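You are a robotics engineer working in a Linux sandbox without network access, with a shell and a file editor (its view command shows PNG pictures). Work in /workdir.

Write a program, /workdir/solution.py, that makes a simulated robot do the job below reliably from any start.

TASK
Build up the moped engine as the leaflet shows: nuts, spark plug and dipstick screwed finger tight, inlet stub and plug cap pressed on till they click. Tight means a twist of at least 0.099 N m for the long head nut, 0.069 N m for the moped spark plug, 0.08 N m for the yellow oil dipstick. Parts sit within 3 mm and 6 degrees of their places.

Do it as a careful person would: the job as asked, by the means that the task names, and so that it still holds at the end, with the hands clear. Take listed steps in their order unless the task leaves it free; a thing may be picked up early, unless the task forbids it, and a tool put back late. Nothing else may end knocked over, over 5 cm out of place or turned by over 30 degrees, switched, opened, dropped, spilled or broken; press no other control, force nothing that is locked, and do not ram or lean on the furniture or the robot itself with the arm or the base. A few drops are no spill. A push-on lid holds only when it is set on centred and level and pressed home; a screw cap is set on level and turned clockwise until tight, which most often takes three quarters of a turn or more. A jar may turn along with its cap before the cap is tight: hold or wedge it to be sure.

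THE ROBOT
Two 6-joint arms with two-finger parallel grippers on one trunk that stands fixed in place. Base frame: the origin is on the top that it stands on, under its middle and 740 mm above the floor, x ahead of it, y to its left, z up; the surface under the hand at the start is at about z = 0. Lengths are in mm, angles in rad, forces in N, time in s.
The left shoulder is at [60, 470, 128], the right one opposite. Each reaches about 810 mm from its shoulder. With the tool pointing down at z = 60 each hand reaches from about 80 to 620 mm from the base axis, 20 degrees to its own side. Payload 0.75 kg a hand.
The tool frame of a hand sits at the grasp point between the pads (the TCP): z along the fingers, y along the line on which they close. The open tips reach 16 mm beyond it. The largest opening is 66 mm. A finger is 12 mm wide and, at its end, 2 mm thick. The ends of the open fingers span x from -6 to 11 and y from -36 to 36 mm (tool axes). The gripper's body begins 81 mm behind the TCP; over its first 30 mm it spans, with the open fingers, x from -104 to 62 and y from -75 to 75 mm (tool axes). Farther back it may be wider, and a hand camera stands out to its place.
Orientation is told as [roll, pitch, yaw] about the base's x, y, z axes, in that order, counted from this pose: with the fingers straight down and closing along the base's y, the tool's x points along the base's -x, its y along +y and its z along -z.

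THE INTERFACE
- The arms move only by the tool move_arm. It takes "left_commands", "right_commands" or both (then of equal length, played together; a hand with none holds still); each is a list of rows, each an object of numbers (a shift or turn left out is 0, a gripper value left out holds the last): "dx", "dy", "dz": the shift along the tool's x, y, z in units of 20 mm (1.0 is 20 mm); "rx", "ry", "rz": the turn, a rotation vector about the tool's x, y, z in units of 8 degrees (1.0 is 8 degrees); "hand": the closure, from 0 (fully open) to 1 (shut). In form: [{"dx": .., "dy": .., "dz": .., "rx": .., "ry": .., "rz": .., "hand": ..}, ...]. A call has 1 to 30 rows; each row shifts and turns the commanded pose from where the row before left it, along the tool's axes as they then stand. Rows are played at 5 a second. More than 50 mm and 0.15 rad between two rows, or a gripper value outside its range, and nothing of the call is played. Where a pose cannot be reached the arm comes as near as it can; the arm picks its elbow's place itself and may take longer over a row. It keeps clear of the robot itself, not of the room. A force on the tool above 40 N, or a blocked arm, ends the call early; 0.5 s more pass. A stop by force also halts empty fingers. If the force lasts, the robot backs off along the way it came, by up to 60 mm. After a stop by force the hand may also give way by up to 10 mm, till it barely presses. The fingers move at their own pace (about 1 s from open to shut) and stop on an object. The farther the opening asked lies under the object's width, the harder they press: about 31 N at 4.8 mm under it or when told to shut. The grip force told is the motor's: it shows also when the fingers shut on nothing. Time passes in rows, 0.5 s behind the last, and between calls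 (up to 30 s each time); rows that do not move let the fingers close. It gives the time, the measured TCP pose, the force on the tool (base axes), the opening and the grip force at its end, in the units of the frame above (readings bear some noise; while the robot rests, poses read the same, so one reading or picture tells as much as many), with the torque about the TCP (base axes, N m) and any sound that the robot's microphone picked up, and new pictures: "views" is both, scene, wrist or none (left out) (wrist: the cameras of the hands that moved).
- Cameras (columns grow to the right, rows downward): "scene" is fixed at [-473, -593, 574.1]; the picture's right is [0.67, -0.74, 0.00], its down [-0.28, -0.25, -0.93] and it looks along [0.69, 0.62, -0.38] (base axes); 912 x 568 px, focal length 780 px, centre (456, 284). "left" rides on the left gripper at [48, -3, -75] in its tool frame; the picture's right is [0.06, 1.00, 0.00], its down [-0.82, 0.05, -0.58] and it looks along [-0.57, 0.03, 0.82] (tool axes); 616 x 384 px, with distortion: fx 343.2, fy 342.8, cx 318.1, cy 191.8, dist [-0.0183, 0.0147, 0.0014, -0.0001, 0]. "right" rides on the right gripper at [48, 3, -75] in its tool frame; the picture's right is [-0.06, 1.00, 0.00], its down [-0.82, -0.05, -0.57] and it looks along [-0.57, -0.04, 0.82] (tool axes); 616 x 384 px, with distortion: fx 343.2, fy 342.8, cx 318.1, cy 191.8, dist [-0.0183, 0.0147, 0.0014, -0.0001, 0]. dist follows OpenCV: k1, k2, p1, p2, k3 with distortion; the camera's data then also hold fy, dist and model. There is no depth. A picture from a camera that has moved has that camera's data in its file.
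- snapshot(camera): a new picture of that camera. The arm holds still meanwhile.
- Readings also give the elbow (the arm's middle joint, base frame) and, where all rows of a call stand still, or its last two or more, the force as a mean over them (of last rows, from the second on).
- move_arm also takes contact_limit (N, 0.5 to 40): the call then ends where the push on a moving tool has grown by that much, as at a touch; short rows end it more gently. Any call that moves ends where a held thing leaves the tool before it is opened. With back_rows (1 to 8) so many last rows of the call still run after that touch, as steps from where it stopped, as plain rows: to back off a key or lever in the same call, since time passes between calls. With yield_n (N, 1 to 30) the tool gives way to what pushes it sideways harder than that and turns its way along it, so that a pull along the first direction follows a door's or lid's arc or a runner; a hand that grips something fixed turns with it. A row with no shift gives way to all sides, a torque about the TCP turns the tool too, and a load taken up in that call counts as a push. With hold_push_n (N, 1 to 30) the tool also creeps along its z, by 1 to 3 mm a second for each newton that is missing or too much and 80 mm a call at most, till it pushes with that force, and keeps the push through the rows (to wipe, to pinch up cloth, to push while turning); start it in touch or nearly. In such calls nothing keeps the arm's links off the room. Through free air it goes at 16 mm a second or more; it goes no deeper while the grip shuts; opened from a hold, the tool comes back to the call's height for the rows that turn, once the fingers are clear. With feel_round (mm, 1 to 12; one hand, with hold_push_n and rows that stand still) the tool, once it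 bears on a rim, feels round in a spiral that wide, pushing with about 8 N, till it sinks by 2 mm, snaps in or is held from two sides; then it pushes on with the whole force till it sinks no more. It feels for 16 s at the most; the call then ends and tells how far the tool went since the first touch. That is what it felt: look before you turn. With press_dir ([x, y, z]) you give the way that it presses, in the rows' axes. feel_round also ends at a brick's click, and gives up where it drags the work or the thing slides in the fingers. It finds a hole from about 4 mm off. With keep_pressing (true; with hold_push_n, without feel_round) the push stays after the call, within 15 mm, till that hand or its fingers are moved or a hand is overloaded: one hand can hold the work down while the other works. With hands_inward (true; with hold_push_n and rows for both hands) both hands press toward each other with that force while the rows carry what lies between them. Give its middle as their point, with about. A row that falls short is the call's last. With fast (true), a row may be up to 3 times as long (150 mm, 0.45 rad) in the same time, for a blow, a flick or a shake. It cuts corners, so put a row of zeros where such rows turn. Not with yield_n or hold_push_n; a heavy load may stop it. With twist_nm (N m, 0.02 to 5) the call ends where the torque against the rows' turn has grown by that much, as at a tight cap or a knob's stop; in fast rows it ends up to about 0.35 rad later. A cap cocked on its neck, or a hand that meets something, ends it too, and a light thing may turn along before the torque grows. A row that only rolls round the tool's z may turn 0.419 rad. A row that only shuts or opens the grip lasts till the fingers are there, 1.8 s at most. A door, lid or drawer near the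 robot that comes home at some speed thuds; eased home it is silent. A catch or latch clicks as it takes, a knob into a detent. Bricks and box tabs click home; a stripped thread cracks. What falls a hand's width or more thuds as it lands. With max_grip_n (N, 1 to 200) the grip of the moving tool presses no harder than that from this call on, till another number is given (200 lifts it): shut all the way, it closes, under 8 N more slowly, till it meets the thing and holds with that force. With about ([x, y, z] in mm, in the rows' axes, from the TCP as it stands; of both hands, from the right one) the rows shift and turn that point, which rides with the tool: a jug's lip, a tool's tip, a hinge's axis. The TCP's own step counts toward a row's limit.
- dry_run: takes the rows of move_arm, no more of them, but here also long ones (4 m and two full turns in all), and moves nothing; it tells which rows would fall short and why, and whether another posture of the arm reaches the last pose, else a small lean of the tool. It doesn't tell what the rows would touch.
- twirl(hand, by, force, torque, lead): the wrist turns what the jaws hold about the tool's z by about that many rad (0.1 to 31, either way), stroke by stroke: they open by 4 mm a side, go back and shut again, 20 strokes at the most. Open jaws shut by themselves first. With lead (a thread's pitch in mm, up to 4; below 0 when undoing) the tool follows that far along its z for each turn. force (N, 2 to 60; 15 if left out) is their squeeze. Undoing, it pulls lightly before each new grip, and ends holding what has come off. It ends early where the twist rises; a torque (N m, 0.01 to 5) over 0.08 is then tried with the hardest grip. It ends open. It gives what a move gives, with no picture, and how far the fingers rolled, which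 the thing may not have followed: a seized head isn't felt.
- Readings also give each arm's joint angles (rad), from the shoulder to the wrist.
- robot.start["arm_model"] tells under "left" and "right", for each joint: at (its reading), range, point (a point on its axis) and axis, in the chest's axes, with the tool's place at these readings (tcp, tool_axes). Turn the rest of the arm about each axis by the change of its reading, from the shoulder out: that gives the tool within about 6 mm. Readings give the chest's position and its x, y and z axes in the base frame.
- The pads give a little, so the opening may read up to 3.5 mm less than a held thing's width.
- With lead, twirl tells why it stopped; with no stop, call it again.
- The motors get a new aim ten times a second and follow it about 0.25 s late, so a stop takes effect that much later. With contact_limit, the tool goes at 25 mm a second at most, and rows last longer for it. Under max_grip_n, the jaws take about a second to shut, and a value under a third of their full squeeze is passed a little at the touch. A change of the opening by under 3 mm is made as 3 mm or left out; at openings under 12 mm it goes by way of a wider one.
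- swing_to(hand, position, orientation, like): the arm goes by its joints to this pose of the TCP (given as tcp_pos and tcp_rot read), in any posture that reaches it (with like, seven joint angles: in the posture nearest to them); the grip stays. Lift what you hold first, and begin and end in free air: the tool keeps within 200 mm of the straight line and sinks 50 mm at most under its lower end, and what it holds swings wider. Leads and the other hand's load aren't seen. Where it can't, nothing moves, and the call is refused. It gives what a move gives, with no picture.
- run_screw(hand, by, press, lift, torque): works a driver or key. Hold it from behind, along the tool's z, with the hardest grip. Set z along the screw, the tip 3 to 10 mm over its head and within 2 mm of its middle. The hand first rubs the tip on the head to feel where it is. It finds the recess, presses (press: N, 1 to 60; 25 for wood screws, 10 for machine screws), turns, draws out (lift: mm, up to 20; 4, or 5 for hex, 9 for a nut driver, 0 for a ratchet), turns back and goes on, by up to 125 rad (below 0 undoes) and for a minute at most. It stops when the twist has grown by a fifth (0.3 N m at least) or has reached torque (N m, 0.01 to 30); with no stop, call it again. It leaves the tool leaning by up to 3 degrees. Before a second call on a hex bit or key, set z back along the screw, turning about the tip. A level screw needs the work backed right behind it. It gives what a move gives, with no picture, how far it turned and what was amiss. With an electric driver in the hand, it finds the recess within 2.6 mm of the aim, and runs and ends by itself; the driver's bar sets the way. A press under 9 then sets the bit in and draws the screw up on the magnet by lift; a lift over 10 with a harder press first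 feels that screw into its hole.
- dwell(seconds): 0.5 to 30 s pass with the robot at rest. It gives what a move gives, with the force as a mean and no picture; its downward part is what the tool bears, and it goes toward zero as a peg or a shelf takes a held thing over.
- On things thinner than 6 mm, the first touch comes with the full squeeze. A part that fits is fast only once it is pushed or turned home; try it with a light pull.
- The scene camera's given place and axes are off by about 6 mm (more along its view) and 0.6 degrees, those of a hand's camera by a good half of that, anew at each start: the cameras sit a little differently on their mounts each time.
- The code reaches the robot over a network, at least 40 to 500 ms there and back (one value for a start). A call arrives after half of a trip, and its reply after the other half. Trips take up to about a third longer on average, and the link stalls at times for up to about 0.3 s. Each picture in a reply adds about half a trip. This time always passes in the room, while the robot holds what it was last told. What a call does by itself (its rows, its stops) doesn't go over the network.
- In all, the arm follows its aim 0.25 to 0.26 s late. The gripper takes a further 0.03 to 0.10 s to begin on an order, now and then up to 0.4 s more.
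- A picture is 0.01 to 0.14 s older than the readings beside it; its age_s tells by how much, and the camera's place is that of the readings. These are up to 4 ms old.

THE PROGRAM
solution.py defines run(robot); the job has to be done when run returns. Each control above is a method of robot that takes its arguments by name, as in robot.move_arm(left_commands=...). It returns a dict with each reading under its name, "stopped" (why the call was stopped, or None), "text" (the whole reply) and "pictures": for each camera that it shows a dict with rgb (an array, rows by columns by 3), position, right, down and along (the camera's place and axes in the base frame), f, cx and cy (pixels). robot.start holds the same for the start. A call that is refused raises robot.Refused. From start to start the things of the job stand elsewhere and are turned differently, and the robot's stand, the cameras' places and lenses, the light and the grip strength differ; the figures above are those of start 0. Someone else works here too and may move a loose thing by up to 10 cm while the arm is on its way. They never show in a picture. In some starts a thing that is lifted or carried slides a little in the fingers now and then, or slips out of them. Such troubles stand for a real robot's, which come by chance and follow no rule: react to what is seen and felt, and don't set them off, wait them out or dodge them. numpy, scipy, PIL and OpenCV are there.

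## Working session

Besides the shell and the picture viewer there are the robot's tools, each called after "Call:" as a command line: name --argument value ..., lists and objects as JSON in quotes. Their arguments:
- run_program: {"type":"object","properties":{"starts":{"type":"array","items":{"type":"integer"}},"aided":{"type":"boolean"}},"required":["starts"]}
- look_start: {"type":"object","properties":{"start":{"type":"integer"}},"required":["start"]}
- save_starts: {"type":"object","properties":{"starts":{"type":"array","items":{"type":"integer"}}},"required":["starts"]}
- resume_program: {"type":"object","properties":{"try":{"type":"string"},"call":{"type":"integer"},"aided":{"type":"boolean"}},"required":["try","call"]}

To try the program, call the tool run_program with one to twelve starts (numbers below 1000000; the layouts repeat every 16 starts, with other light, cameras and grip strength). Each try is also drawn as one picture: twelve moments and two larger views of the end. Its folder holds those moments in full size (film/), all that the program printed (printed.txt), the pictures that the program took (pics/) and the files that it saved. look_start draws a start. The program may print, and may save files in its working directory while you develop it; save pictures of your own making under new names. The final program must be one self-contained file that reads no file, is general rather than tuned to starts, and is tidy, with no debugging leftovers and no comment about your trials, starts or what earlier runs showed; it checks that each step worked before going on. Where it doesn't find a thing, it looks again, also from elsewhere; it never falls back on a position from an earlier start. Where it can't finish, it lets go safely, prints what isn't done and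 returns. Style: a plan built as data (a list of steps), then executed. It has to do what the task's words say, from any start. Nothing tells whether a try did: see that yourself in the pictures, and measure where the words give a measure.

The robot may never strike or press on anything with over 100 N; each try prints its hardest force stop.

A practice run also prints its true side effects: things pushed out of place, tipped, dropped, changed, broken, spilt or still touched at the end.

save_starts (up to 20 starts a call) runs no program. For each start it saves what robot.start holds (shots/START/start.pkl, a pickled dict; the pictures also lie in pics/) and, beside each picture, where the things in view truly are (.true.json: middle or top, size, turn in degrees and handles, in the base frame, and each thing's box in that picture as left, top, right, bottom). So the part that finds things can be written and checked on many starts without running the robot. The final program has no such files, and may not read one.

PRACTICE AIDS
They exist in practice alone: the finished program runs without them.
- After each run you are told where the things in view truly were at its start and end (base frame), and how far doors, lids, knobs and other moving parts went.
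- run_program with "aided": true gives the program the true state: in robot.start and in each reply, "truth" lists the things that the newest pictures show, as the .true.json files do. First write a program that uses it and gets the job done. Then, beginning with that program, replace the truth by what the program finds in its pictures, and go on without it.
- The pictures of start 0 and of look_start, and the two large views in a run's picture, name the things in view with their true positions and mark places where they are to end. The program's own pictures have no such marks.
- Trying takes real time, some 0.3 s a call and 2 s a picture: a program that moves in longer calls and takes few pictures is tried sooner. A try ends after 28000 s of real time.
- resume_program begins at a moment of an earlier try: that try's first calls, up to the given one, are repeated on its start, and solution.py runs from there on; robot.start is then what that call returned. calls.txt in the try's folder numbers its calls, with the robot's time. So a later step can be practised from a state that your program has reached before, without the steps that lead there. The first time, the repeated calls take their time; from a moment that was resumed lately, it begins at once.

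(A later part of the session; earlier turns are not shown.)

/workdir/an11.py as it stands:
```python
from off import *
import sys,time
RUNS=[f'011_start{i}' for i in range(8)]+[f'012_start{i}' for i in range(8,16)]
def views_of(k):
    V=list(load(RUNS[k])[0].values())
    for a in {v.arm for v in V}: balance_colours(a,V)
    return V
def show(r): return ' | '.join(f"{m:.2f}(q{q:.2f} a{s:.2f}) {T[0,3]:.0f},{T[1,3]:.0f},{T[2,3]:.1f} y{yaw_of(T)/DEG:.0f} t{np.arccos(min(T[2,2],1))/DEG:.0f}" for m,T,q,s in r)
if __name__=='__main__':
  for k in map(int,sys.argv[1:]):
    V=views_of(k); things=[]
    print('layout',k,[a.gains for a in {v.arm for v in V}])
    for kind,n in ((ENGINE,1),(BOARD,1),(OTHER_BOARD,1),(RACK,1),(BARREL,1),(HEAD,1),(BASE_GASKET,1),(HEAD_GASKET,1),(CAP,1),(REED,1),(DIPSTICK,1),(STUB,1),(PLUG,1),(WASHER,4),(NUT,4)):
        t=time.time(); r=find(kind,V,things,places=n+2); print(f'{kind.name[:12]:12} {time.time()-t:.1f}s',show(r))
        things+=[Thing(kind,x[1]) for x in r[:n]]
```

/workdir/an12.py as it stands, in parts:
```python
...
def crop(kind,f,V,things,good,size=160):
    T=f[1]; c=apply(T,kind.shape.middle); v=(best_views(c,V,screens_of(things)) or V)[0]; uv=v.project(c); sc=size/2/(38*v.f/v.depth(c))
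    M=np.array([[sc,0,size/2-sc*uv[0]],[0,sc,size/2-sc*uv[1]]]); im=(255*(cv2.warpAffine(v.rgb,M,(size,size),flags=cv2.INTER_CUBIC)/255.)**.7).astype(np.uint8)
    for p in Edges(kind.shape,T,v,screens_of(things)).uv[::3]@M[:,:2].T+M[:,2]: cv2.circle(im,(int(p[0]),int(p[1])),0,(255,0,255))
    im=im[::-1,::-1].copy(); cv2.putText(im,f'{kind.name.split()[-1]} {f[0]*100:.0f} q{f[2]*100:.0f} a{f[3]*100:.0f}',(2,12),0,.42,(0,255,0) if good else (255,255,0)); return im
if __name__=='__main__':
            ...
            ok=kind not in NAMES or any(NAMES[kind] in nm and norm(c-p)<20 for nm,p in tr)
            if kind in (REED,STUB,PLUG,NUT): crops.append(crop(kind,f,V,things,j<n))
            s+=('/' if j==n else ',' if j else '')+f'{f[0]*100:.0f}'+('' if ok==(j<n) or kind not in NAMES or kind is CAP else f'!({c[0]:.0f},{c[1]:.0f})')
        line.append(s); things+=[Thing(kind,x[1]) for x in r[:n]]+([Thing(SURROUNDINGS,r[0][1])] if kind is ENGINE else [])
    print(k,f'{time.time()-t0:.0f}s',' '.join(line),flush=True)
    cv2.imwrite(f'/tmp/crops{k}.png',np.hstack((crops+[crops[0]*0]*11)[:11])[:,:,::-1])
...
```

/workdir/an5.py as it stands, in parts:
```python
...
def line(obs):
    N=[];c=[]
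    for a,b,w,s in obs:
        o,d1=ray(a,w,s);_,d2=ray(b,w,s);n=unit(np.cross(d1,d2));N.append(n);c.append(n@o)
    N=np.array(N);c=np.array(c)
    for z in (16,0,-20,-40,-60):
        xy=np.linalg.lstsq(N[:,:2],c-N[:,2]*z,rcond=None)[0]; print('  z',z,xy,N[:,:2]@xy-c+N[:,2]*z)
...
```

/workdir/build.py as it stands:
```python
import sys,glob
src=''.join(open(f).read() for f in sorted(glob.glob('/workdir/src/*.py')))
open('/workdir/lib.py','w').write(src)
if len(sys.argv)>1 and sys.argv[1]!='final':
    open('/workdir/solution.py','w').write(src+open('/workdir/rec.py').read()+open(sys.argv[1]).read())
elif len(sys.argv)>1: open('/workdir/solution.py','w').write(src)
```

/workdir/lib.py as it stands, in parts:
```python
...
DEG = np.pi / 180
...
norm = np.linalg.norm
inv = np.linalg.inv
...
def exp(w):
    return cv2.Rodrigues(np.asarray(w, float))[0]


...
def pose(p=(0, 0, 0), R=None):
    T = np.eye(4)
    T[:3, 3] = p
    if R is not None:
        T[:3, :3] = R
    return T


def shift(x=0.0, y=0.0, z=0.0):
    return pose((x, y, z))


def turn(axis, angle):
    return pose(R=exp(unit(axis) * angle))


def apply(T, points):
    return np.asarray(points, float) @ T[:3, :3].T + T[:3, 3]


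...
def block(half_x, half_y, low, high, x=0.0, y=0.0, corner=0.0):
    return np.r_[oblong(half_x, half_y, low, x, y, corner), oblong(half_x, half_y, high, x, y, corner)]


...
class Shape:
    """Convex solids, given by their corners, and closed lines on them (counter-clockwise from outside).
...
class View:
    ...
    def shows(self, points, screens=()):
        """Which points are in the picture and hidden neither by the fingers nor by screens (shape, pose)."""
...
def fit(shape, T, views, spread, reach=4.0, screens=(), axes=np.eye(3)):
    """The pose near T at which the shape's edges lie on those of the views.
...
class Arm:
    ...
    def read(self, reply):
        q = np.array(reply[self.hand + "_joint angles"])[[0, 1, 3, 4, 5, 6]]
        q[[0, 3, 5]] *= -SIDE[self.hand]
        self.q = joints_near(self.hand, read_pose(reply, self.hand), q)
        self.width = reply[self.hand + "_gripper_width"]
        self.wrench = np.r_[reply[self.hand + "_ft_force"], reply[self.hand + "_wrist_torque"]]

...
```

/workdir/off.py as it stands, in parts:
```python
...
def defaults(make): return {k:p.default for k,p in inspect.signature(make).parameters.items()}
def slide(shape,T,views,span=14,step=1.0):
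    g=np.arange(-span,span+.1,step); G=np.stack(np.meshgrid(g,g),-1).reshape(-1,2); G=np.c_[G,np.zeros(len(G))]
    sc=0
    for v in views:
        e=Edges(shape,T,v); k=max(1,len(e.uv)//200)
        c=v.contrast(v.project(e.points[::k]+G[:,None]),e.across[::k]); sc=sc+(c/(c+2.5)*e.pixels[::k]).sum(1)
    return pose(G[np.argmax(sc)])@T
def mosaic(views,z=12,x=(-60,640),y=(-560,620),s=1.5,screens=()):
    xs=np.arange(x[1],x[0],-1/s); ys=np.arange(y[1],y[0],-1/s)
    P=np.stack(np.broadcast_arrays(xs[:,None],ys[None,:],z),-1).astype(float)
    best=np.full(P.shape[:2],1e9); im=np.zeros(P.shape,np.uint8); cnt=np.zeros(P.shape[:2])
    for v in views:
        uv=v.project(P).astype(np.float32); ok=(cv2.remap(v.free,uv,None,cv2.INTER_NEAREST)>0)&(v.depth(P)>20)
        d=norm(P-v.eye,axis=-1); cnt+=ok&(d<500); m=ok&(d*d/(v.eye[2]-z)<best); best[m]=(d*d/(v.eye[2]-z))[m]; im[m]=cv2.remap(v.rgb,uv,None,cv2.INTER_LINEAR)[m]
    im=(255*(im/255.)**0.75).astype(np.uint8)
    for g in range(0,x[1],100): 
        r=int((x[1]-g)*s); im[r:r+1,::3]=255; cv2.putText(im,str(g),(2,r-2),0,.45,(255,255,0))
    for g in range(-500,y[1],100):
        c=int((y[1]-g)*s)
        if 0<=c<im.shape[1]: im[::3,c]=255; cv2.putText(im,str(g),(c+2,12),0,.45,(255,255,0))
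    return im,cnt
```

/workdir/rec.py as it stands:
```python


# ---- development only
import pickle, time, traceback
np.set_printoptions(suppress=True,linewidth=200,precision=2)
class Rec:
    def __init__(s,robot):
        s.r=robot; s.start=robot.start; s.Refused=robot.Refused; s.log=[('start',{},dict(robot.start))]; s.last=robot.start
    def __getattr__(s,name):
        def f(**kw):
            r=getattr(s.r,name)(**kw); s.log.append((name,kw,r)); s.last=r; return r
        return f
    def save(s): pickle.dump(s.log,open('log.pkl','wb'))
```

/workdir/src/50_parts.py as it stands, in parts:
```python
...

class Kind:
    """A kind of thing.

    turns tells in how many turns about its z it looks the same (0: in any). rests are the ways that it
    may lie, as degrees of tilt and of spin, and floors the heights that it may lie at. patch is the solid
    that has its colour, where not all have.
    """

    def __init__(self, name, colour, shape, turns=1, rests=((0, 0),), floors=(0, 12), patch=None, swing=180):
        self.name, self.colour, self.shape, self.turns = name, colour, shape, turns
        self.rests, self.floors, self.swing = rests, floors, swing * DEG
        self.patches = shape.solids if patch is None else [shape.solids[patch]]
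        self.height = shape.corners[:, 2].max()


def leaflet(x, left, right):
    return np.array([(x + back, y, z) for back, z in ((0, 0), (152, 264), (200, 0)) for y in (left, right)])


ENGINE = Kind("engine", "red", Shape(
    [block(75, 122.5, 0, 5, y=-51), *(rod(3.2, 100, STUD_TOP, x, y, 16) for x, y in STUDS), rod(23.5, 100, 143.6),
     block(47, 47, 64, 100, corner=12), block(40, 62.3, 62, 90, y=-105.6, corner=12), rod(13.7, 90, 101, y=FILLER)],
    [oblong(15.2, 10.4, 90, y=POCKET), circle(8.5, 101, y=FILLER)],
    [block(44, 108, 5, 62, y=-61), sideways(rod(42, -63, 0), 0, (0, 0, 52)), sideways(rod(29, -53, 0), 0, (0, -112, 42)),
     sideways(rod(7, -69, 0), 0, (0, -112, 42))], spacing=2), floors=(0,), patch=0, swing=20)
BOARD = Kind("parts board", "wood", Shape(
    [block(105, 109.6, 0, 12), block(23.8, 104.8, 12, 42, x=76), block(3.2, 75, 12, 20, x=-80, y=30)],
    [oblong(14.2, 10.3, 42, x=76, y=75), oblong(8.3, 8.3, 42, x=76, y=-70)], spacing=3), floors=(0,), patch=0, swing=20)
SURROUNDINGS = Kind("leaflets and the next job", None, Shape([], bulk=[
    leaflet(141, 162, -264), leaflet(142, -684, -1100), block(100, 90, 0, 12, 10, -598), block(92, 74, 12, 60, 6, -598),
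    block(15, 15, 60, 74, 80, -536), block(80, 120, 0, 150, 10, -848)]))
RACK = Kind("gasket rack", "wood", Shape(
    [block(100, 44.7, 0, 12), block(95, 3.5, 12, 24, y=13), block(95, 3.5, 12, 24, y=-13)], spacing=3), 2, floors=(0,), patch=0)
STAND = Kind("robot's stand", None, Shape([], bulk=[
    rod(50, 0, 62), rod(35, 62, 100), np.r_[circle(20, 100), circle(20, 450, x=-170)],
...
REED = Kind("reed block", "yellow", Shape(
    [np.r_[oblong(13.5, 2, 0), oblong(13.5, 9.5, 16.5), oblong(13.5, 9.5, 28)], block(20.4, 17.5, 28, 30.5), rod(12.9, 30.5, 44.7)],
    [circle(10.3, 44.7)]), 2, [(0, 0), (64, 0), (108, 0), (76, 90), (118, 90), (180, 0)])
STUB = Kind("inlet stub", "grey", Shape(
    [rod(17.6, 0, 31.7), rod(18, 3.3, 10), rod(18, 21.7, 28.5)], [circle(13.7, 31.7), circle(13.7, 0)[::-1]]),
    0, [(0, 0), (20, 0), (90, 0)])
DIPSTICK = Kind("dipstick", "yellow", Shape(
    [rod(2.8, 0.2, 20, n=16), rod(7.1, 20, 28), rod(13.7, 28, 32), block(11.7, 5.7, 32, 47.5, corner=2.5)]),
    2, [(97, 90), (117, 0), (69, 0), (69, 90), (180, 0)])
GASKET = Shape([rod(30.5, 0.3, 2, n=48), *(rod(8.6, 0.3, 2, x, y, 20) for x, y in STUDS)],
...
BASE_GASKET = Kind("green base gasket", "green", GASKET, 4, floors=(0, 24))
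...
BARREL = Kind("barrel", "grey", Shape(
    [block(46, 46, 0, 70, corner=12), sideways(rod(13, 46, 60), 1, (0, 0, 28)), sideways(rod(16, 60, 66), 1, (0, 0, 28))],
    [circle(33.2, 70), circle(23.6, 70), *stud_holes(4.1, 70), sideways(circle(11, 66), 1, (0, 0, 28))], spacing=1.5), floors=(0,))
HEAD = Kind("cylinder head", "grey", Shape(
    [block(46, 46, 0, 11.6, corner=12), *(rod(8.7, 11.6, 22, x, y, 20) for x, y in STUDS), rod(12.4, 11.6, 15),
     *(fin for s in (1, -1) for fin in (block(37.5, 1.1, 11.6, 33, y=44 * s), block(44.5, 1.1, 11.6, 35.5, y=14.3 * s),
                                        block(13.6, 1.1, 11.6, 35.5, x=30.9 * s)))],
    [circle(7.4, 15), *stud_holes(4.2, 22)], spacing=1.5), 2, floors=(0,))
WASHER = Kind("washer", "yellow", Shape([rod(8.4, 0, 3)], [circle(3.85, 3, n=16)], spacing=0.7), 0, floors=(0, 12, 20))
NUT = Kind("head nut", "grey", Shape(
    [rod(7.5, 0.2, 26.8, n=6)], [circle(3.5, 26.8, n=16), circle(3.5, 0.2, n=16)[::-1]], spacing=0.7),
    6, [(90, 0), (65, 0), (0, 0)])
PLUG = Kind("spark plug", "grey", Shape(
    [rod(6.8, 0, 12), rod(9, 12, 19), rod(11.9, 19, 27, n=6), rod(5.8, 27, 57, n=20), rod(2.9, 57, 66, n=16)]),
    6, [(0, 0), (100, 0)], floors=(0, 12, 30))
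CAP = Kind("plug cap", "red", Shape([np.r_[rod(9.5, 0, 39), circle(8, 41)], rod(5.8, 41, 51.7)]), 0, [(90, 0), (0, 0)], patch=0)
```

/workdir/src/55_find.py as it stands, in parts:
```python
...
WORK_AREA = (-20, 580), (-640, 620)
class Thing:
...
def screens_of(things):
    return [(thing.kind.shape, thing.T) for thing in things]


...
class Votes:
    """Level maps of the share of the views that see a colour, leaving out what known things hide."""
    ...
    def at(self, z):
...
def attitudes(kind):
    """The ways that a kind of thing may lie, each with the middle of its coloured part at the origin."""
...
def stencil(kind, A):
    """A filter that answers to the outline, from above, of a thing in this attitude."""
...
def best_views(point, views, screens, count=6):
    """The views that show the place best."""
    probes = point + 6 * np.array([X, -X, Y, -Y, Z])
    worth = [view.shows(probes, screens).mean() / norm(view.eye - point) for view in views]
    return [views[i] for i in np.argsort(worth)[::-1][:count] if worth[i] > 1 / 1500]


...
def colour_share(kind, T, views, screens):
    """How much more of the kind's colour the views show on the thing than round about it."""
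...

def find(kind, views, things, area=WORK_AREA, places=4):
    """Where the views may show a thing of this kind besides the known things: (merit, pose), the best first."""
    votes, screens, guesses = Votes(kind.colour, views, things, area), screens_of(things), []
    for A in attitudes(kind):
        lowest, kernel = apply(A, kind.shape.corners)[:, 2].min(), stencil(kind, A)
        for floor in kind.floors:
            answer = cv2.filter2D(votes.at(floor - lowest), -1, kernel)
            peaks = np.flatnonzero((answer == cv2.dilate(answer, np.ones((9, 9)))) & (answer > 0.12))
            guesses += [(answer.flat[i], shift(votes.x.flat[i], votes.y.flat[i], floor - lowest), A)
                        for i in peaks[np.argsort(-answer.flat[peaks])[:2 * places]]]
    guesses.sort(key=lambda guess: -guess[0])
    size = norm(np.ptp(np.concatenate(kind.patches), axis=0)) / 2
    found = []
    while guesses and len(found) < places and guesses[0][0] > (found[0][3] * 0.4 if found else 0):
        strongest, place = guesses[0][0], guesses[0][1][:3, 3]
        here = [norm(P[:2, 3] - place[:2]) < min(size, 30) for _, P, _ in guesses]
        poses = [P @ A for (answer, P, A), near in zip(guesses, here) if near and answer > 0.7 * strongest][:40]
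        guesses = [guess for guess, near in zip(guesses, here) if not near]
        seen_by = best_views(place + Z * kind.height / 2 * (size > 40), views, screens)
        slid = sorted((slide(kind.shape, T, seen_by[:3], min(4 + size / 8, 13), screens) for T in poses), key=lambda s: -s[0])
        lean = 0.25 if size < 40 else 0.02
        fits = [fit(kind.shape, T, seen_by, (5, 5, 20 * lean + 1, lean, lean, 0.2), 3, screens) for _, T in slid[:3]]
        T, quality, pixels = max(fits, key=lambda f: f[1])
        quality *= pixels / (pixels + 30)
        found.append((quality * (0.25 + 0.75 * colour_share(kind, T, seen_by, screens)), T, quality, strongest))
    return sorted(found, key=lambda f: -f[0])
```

View /tmp/m.png

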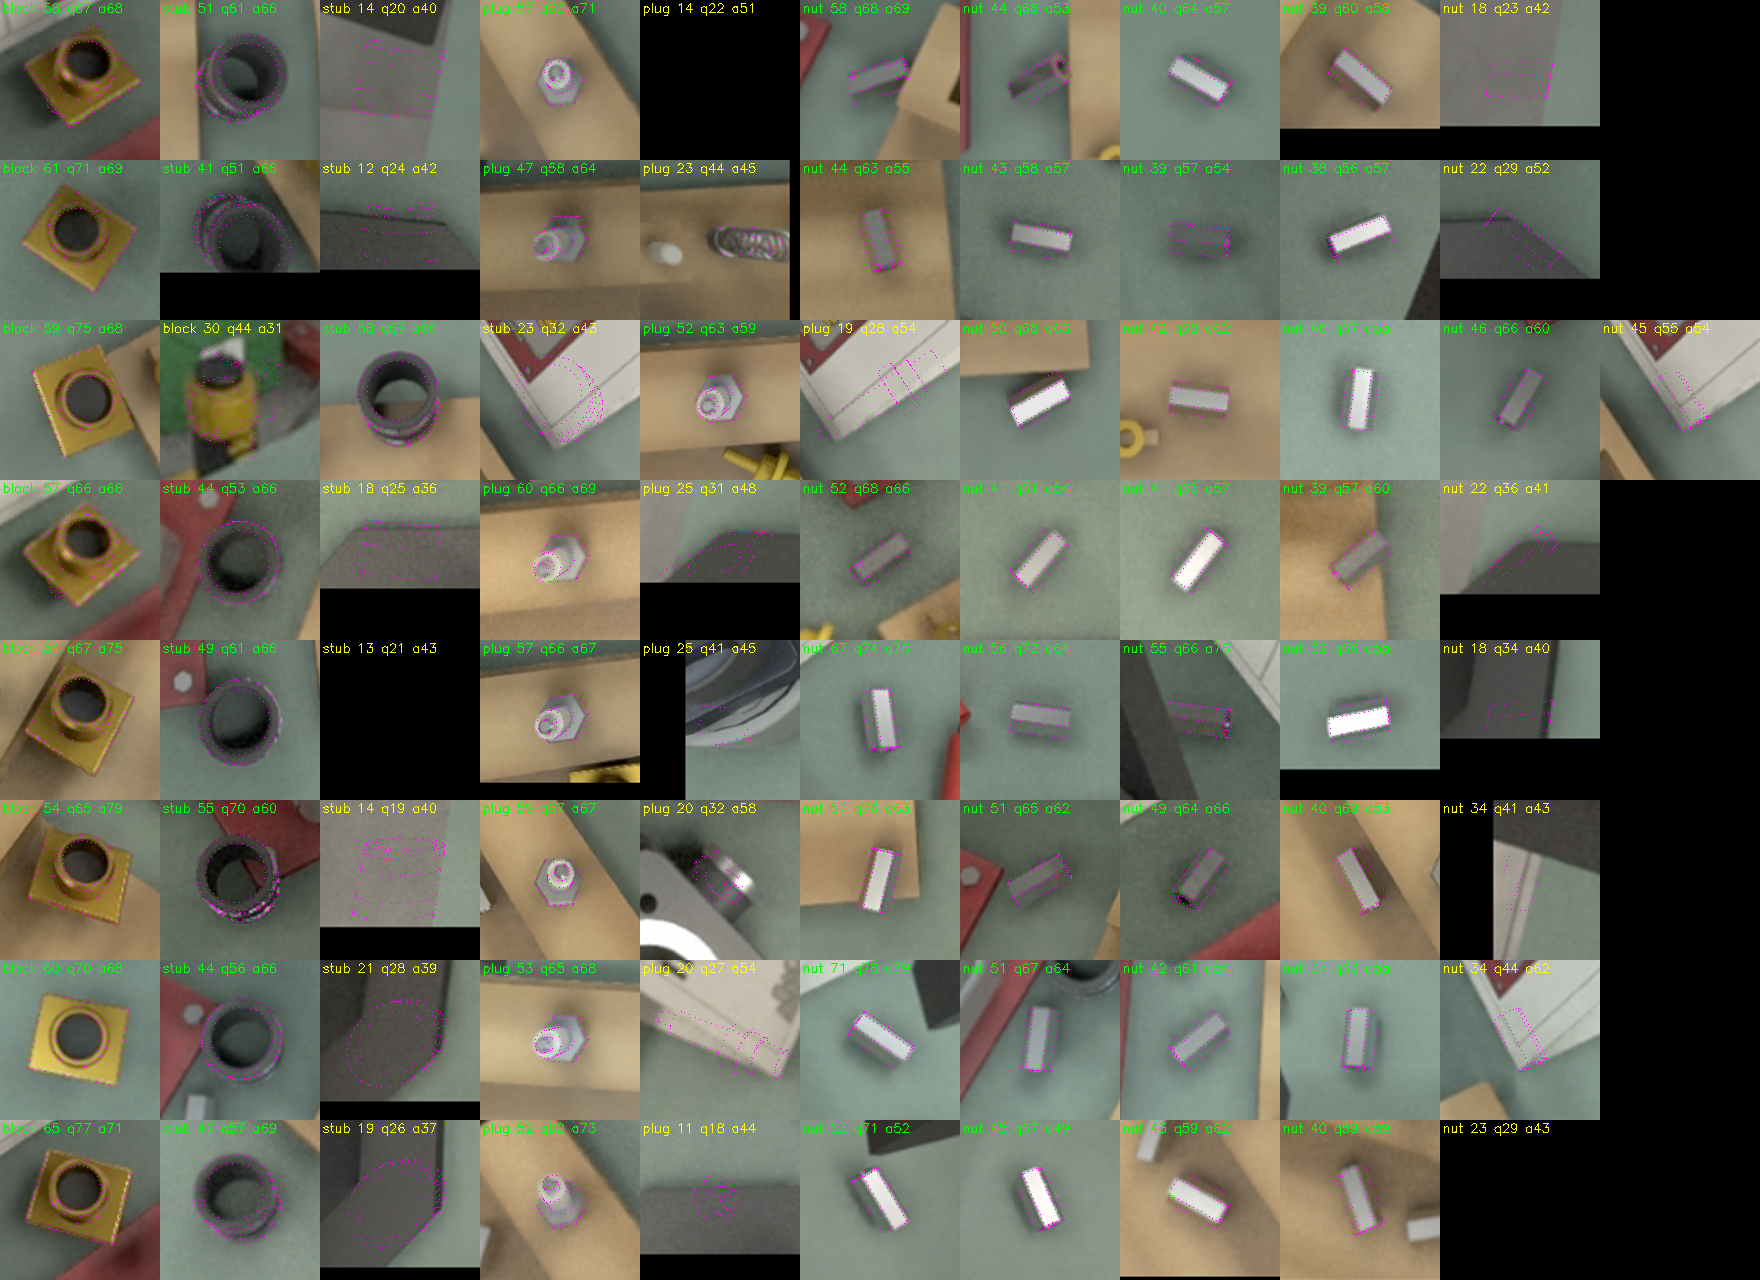

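```bash
cd /workdir; python3 - <<'E'
s=open('off.py').read()
a=s.index('def slide('); b=s.index('def mosaic')
open('off.py','w').write(s[:a]+s[b:])
E
python3 /tmp/a.py
```

```text
0 14 E [294.02 152.67  -0.32] 0.0 rel [142.56 -51.47   2.89] -0.2 0.65
1 13 E [292.87 109.98  -2.04] 1.0 rel [136.92 -44.7    2.64] 0.4 0.62
2 14 E [291.76 104.21  -2.56] 0.5 rel [140.37 -65.     2.78] -0.3 0.64
3 14 E [297.65 100.6    0.45] -0.8 rel [142.28 -56.83   3.31] 0.0 0.66
4 13 E [293.89 104.91   0.29] 0.3 rel [142.73 -56.1    3.47] 0.2 0.64
5 14 E [293.44 154.32  -0.92] 0.3 rel [147.73 -50.6    3.03] 0.4 0.64
6 14 E [297.49 102.77   0.53] 0.1 rel [130.12 -35.12   2.63] -0.5 0.61
7 13 E [287.77 205.73   0.3 ] 0.3 rel [142.07 -46.55   3.28] -1.0 0.67
8 14 E [295.01 103.89   1.02] 0.3 rel [142.52 -56.32   3.08] 0.2 0.7
9 13 E [287.54 202.81   0.31] 0.1 rel [140.56 -34.97  -1.08] 0.6 0.3
10 15 E [298.01 108.5   -0.72] 0.6 rel [141.92 -64.22   2.62] 0.3 0.61
11 14 E [289.04 102.58   0.3 ] -0.1 rel [142.49 -50.65   3.63] -0.0 0.63
12 13 E [291.51 201.2    1.11] 0.1 rel [144.   -48.69   2.65] 0.4 0.67
13 14 E [293.56 106.35  -1.53] 0.6 rel [139.51 -72.69  -4.54] 0.1 0.29
14 13 E [298.91 200.87   0.58] -0.6 rel [142.8  -51.38   2.35] -0.4 0.68
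15 14 E [298.45 148.1    0.48] -0.4 rel [135.7  -50.96   2.21] -0.5 0.63
pose [436.49  99.04   2.44] yaw -0.1 z [0.02 0.   1.  ] q 0.82 8710
pose [440.8  145.82   3.64] yaw -0.7 z [ 0.02 -0.    1.  ] q 0.82 7859
{'h': 210.4, 'bx': 145.8, 'bz': 264.6, 'z0': 0.4}
```

View /tmp/m.png

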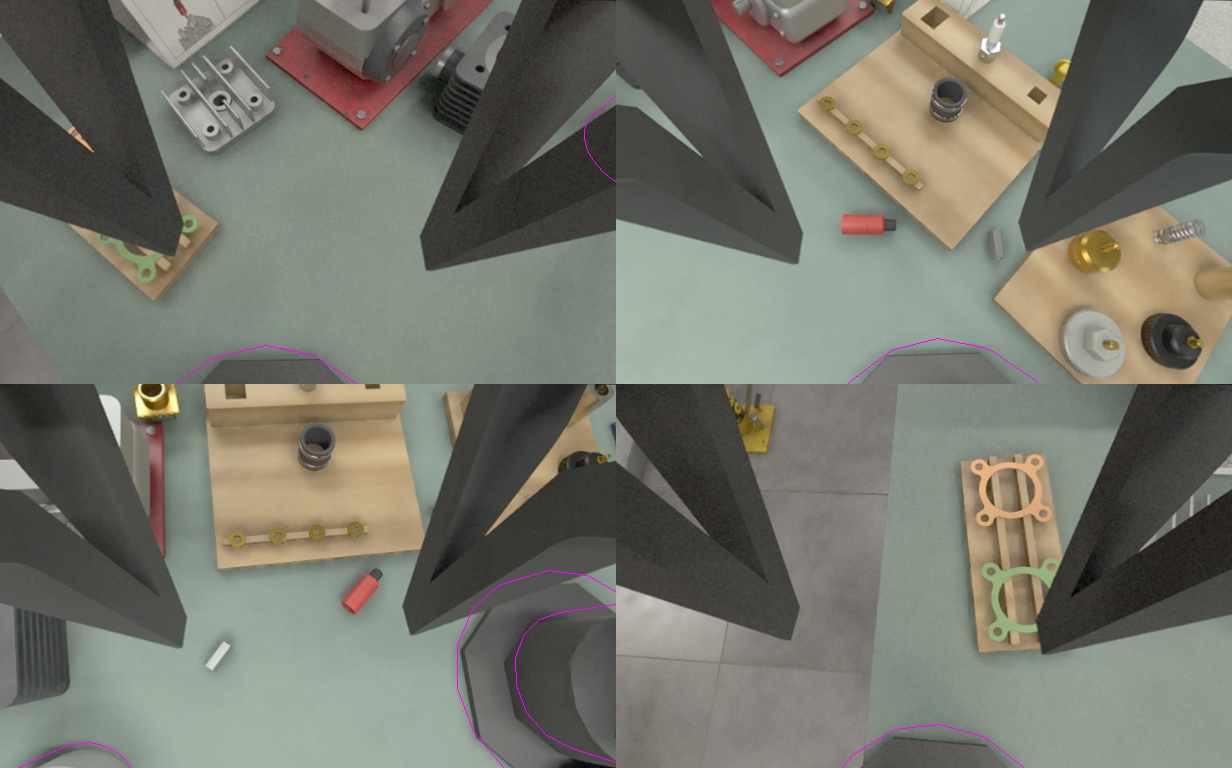

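```bash
cd /workdir; python3 - <<'E'
s=open('src/50_parts.py').read()
a=s.index('class Kind:'); b=s.index('ENGINE = Kind')
s=s[:a]+'''class Kind:
    """A kind of thing.

    turns tells in how many turns about its z it looks the same (0: in any), and nearly in how many it almost
    does. rests are the ways that it may lie, as degrees of tilt and of spin, floors the heights that it may lie
    at, and swing how far it may be turned. patch picks the solids that have its colour.
    """

    def __init__(self, name, colour, shape, turns=1, nearly=1, rests=((0, 0),), floors=(0, 12), swing=180, patch=slice(None)):
        self.name, self.colour, self.shape, self.turns, self.nearly = name, colour, shape, turns, nearly
        self.rests, self.floors, self.swing, self.patches = rests, floors, swing * DEG, shape.solids[patch]
        self.height = shape.corners[:, 2].max()
        self.small = shape.radius < 40


def leaflet(x, left, right, depth):
    return np.array([(x + back, y, z) for back, z in ((0, 0), (0, 3), (151, 265), (154, 265), (depth, 0)) for y in (left, right)])


'''+s[b:]
a=s.index('SURROUNDINGS = Kind'); b=s.index('RACK = Kind')
s=s[:a]+'''LEAFLET = Kind("leaflet", "grey", Shape([leaflet(0, 210.4, -210.4, 3)], bulk=[leaflet(4, 209, -209, 200)], spacing=4))
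NEXT_JOB = Kind("job next door", "grey", Shape([], bulk=[
    leaflet(135, -660, -1100, 200), block(100, 90, 0, 12, 10, -598), block(92, 74, 12, 60, 6, -598),
    block(15, 15, 60, 74, 80, -536), block(80, 120, 0, 150, 10, -848)]))
'''+s[b:]
s=s.replace('''Kind("robot's stand", None''','''Kind("robot's stand", "grey"''').replace("patch=0","patch=slice(1)")
s=s.replace("2, [(0, 0), (64, 0), (108, 0), (76, 90), (118, 90), (180, 0)])","2, rests=[(0, 0), (64, 0), (108, 0), (76, 90), (118, 90), (180, 0)], patch=slice(1, 3))")
s=s.replace("0, [(0, 0), (20, 0)","0, rests=[(0, 0), (20, 0)").replace("2, [(97, 90)","2, rests=[(97, 90)").replace("6, [(90, 0)","6, rests=[(90, 0)").replace("6, [(0, 0), (100","6, rests=[(0, 0), (100").replace("0, [(90, 0), (0, 0)]","0, rests=[(90, 0), (0, 0)]")
s=s.replace("spacing=1.5), floors=(0,))","spacing=1.5), 1, 4, floors=(0,))").replace("spacing=1.5), 2, floors=(0,))","spacing=1.5), 2, 4, floors=(0,))")
open('src/50_parts.py','w').write(s)
s=open('src/55_find.py').read()
a=s.index("def find(kind")
s=s[:a]+'''def judge(kind, T, views, screens, reach=3.0):
    """Fits a thing to the views from T on; gives its merit and its pose."""
    lean = 0.25 if kind.small else 0.02
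    T, quality, pixels = fit(kind.shape, T, views, (5, 5, 20 * lean + 1, lean, lean, 0.2), reach, screens)
    return quality * pixels / (pixels + 30) * (0.25 + 0.75 * colour_share(kind, T, views, screens)), T


def strongest(pairs, count=1):
    return sorted(pairs, key=lambda pair: -pair[0])[:count]


def find(kind, views, things, area=WORK_AREA, places=5):
    """Where the views may show a thing of this kind besides the known things: (merit, pose), the best first."""
    votes, screens, guesses, found = Votes(kind.colour, views, things, area), screens_of(things), [], []
    for A in attitudes(kind):
        lowest, kernel = apply(A, kind.shape.corners)[:, 2].min(), stencil(kind, A)
        for floor in kind.floors:
            answer = cv2.filter2D(votes.at(floor - lowest), -1, kernel)
            peaks = np.flatnonzero((answer == cv2.dilate(answer, np.ones((9, 9)))) & (answer > 0.12))
            guesses += [(answer.flat[i], shift(votes.x.flat[i], votes.y.flat[i], floor - lowest), A)
                        for i in peaks[np.argsort(-answer.flat[peaks])[:2 * places]]]
    guesses = [guess for guess in strongest(guesses, None) if guess[0] > 0.4 * strongest(guesses[:1])[0][0]]
    size = kind.shape.radius
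    while guesses and len(found) < places:
        best, place = guesses[0][0], guesses[0][1][:3, 3]
        here = [norm(P[:2, 3] - place[:2]) < min(size, 30) for _, P, _ in guesses]
        poses = [P @ A for (answer, P, A), near in zip(guesses, here) if near and answer > 0.7 * best][:60]
        guesses = [guess for guess, near in zip(guesses, here) if not near]
        seen_by = best_views(place + Z * (0 if kind.small else kind.height / 2), views, screens)
        slid = [slide(kind.shape, T, seen_by[:3], min(4 + size / 8, 13), screens) for T in poses]
        T = strongest(judge(kind, T, seen_by, screens) for _, T in strongest(slid, 4))[0][1]
        turned = [T @ turn(Z, 2 * np.pi * k / kind.nearly) for k in range(max(1, kind.nearly // max(kind.turns, 1)))]
        found += strongest(judge(kind, T, seen_by, screens, 1.5) for T in turned)
    found = strongest(found, None)
    middles = [apply(T, kind.shape.middle) for _, T in found]
    return [f for i, f in enumerate(found) if all(norm(middles[i] - other) > 0.8 * size for other in middles[:i])]


def find_leaflet(engine, views):
    screens, T = screens_of([engine]), engine.T @ shift(141, -51)
    views = [view for view in views if view.shows(apply(T, LEAFLET.shape.points), screens).mean() > 0.15]
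    return fit(LEAFLET.shape, slide(LEAFLET.shape, T, views, 36, screens)[1], views, (5, 5, 2, 0.01, 0.01, 0.03), 4, screens)[0]


def levelling(things):
    """The change of frame that puts these things, which stand on the table, at z = 0."""
    feet = np.array([thing.T[:3, 3] for thing in things])
    terms = np.r_[np.c_[np.ones(len(feet)), feet[:, :2]], [[0, 200, 0], [0, 0, 50]]]
    height, along_x, along_y = np.linalg.lstsq(terms, np.r_[feet[:, 2], 0, 0], rcond=None)[0]
    return inv(pose(Z * height, exp((along_y, -along_x, 0))))
'''
s=s.replace("""    guesses = [guess for guess in strongest(guesses, None) if guess[0] > 0.4 * strongest(guesses[:1])[0][0]]
""","""    guesses = strongest(guesses, None)
    guesses = [guess for guess in guesses if guess[0] > 0.4 * guesses[0][0]]
""")
open('src/55_find.py','w').write(s)
s=open('an12.py').read()
s=s.replace("[Thing(SURROUNDINGS,r[0][1])]","[Thing(NEXT_JOB,r[0][1]),Thing(LEAFLET,find_leaflet(Thing(ENGINE,r[0][1]),V))]").replace(" q{f[2]*100:.0f} a{f[3]*100:.0f}","").replace("(REED,STUB,PLUG,NUT): crops","(BARREL,REED,DIPSTICK,NUT): crops").replace("38*v.f","max(38,kind.shape.radius*1.1)*v.f")
s=s.replace("    print(k,f'{time","    st=[t for t in things if t.kind in (ENGINE,BOARD,RACK,BARREL,HEAD)]; L=levelling(st); line.append(str(np.array([(L@t.T)[2,3] for t in st+[t for t in things if t.kind in(BASE_GASKET,PLUG,WASHER,NUT)]]).round(1)))\n    print(k,f'{time")
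open('an12.py','w').write(s)
E
python3 build.py; export OMP_NUM_THREADS=1 OPENBLAS_NUM_THREADS=1; (python3 an12.py 0 1 2 3 4 5 6 7 > /tmp/o1 2>&1 & python3 an12.py 8 9 10 11 12 13 14 15 > /tmp/o2 2>&1; wait); cat /tmp/o1 /tmp/o2 | sed -E 's/engi.*barr/barr/; s/gask.*dips/dips/; s/ +/ /g'; python3 -c "
import cv2,numpy as np
cv2.imwrite('/tmp/m.png',np.hstack([np.vstack([cv2.imread(f'/tmp/crops{k}.png')[:,:800] for k in r]) for r in (range(8),range(8,16))]))"
```

```text
0 43s barr:65/16 head:54/5 dips:73/26 bloc:48/23 stub:51/14 plug:57/11 wash:68,67,66,66 nut:58,44,40,38/23 [ 0.6 -0.3 -0.2 -0.1 -0.1 23.6 30.3 20.1 20. 20.1 19.6 6.3 6.6 4.9 17.7]
1 42s barr:62/16 head:64 dips:57/22 bloc:59 stub:41/7 plug:47/16 wash:62,62,60,56 nut:44,42,39,38/17 [ 0.2 -0.3 -0.6 0.5 0.2 23.5 29.2 19.2 19.3 19.3 19.2 18.5 8.1 8.5 7.9]
2 41s barr:57/20 head:52/12 dips:67/24 bloc:60/34 stub:58/25 plug:51/17 wash:71,70,60,60 nut:50,49,46,46/21 [ 0.3 0.2 1.1 -0.6 -1.1 25.3 31. 19.7 19.9 20.2 20.1 7.1 17.5 8.3 6. ]
3 38s barr:65/16 head:51/9 dips:73/27 bloc:58/11 stub:49/25 plug:61/16 wash:68,67,58,57 nut:52,41,41,39/21 [ 0.6 -0.2 -0.4 0.1 -0.1 23.4 30. 18.8 18.8 18.5 18.8 5.5 4.9 5.7 17.3]
4 36s barr:67/14 head:54/8 dips:74/21 bloc:55 stub:49!(210,-89)/9 plug:57/25 wash:67!(225,-151),66,65,61 nut:67,56,55,40/23 [ 0.4 -0.3 -0.5 0.2 0.2 23.3 30.5 20.7 20.2 19.9 19.6 5.3 6.2 6.9 7.8]
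5 38s barr:66/18 head:56/7 dips:71/21 bloc:54 stub:55/25 plug:59/17 wash:66,64,62,57 nut:57,51,48,39/37 [ 0.2 -0.2 -0.8 -0.1 0.9 24. 30.3 20.2 19.9 19.4 19.3 17.6 8. 5.4 17.8]
6 40s barr:67/17 head:54/9 dips:67/22 bloc:61 stub:51/11 plug:53/18 wash:70,69,58,54 nut:73,53,42,37/23 [ 0.5 -0.4 -0.7 0.4 0.2 23.4 30.6 19.7 19.8 19.3 19.1 5.8 5.3 5.7 5.8]
7 32s barr:71/20 head:60 dips:66/22 bloc:63 stub:47/11 plug:52/15 wash:64,56,54,53 nut:53,45,43,40/33 [ 0.2 0. 0. 0.2 -0.4 24. 31. 20.2 19.8 20.1 19.5 3.9 5.4 18.5 18.8]
8 43s barr:70/16 head:57/7 dips:73/25 bloc:60/17 stub:57/12 plug:55/23 wash:69,67,59,57 nut:51,47,38,32/25 [ 0.5 -0.2 -0. -0.4 0.1 23.5 30.9 19.7 19.6 19.5 19.4 17.4 6.5 5.6 5.7]
9 44s barr:73/22 head:52/22 dips:71/25 bloc:49/10 stub:53/20 plug:55/23 wash:69,66,65,64 nut:56,48,43,41/37 [ 0.6 -0.3 -0.2 0.1 -0.1 24.2 30.7 19.3 19.3 19.3 19.4 6.6 6. 6.2 17.8]
10 38s barr:65/18 head:56/14 dips:62/23 bloc:55 stub:51/14 plug:57/21 wash:63,63,59,55 nut:57,47,41,36/19 [ 0.1 -0.2 -0.1 0.7 -0.5 23.5 29.8 18.8 18.6 18.4 18.7 4.8 6.1 5.5 6.4]
11 39s barr:67!(124,60)/18 head:61/13 dips:74/26 bloc:66/14 stub:63/34 plug:59/20 wash:67,67,62,57 nut:52,44,40,35/32 [ 0.5 -0.1 -0.3 -0.4 0.3 24. 30.5 20.5 20.6 20.5 20.4 5.4 7.6 7.5 7.3]
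12 35s barr:62/22 head:54 dips:66/25 bloc:51 stub:47/14 plug:55/14 wash:68,67,65,64 nut:51,46,37,35/20 [ 0.6 -0.2 -0.2 -0.2 0.1 24.9 29.8 19.1 19.4 19.7 19.3 6.7 6.1 18.4 3.8]
13 49s barr:62/15 head:56/19 dips:68/37 bloc:61/35 stub:57/24 plug:55/21 wash:68,64,63,59 nut:53,43,37,37/33 [ 0.4 -0.3 -0.5 0.3 0.1 23.9 30.4 20.4 20.4 20.9 20. 9.6 17.8 7. 7.9]
14 35s barr:71/20 head:61 dips:70/26 bloc:63 stub:54/19 plug:57/21 wash:66,65,64,60 nut:66,50,41,34/15 [ 0.5 -0.3 -0.4 0.1 0.1 24.1 30.6 19. 19.2 19.2 19.6 15.4 18. 4.6 4.3]
15 34s barr:55/21 head:65/13 dips:63/19 bloc:46 stub:50/15 plug:48/16 wash:60,57,56,51!(224,-226) nut:44,38,35,33/24 [-0.3 -0.2 -0.8 0.4 0.8 21.8 31.4 19.3 19.8 20.1 19.1 7.6 6.3 6.3 7.4]
```

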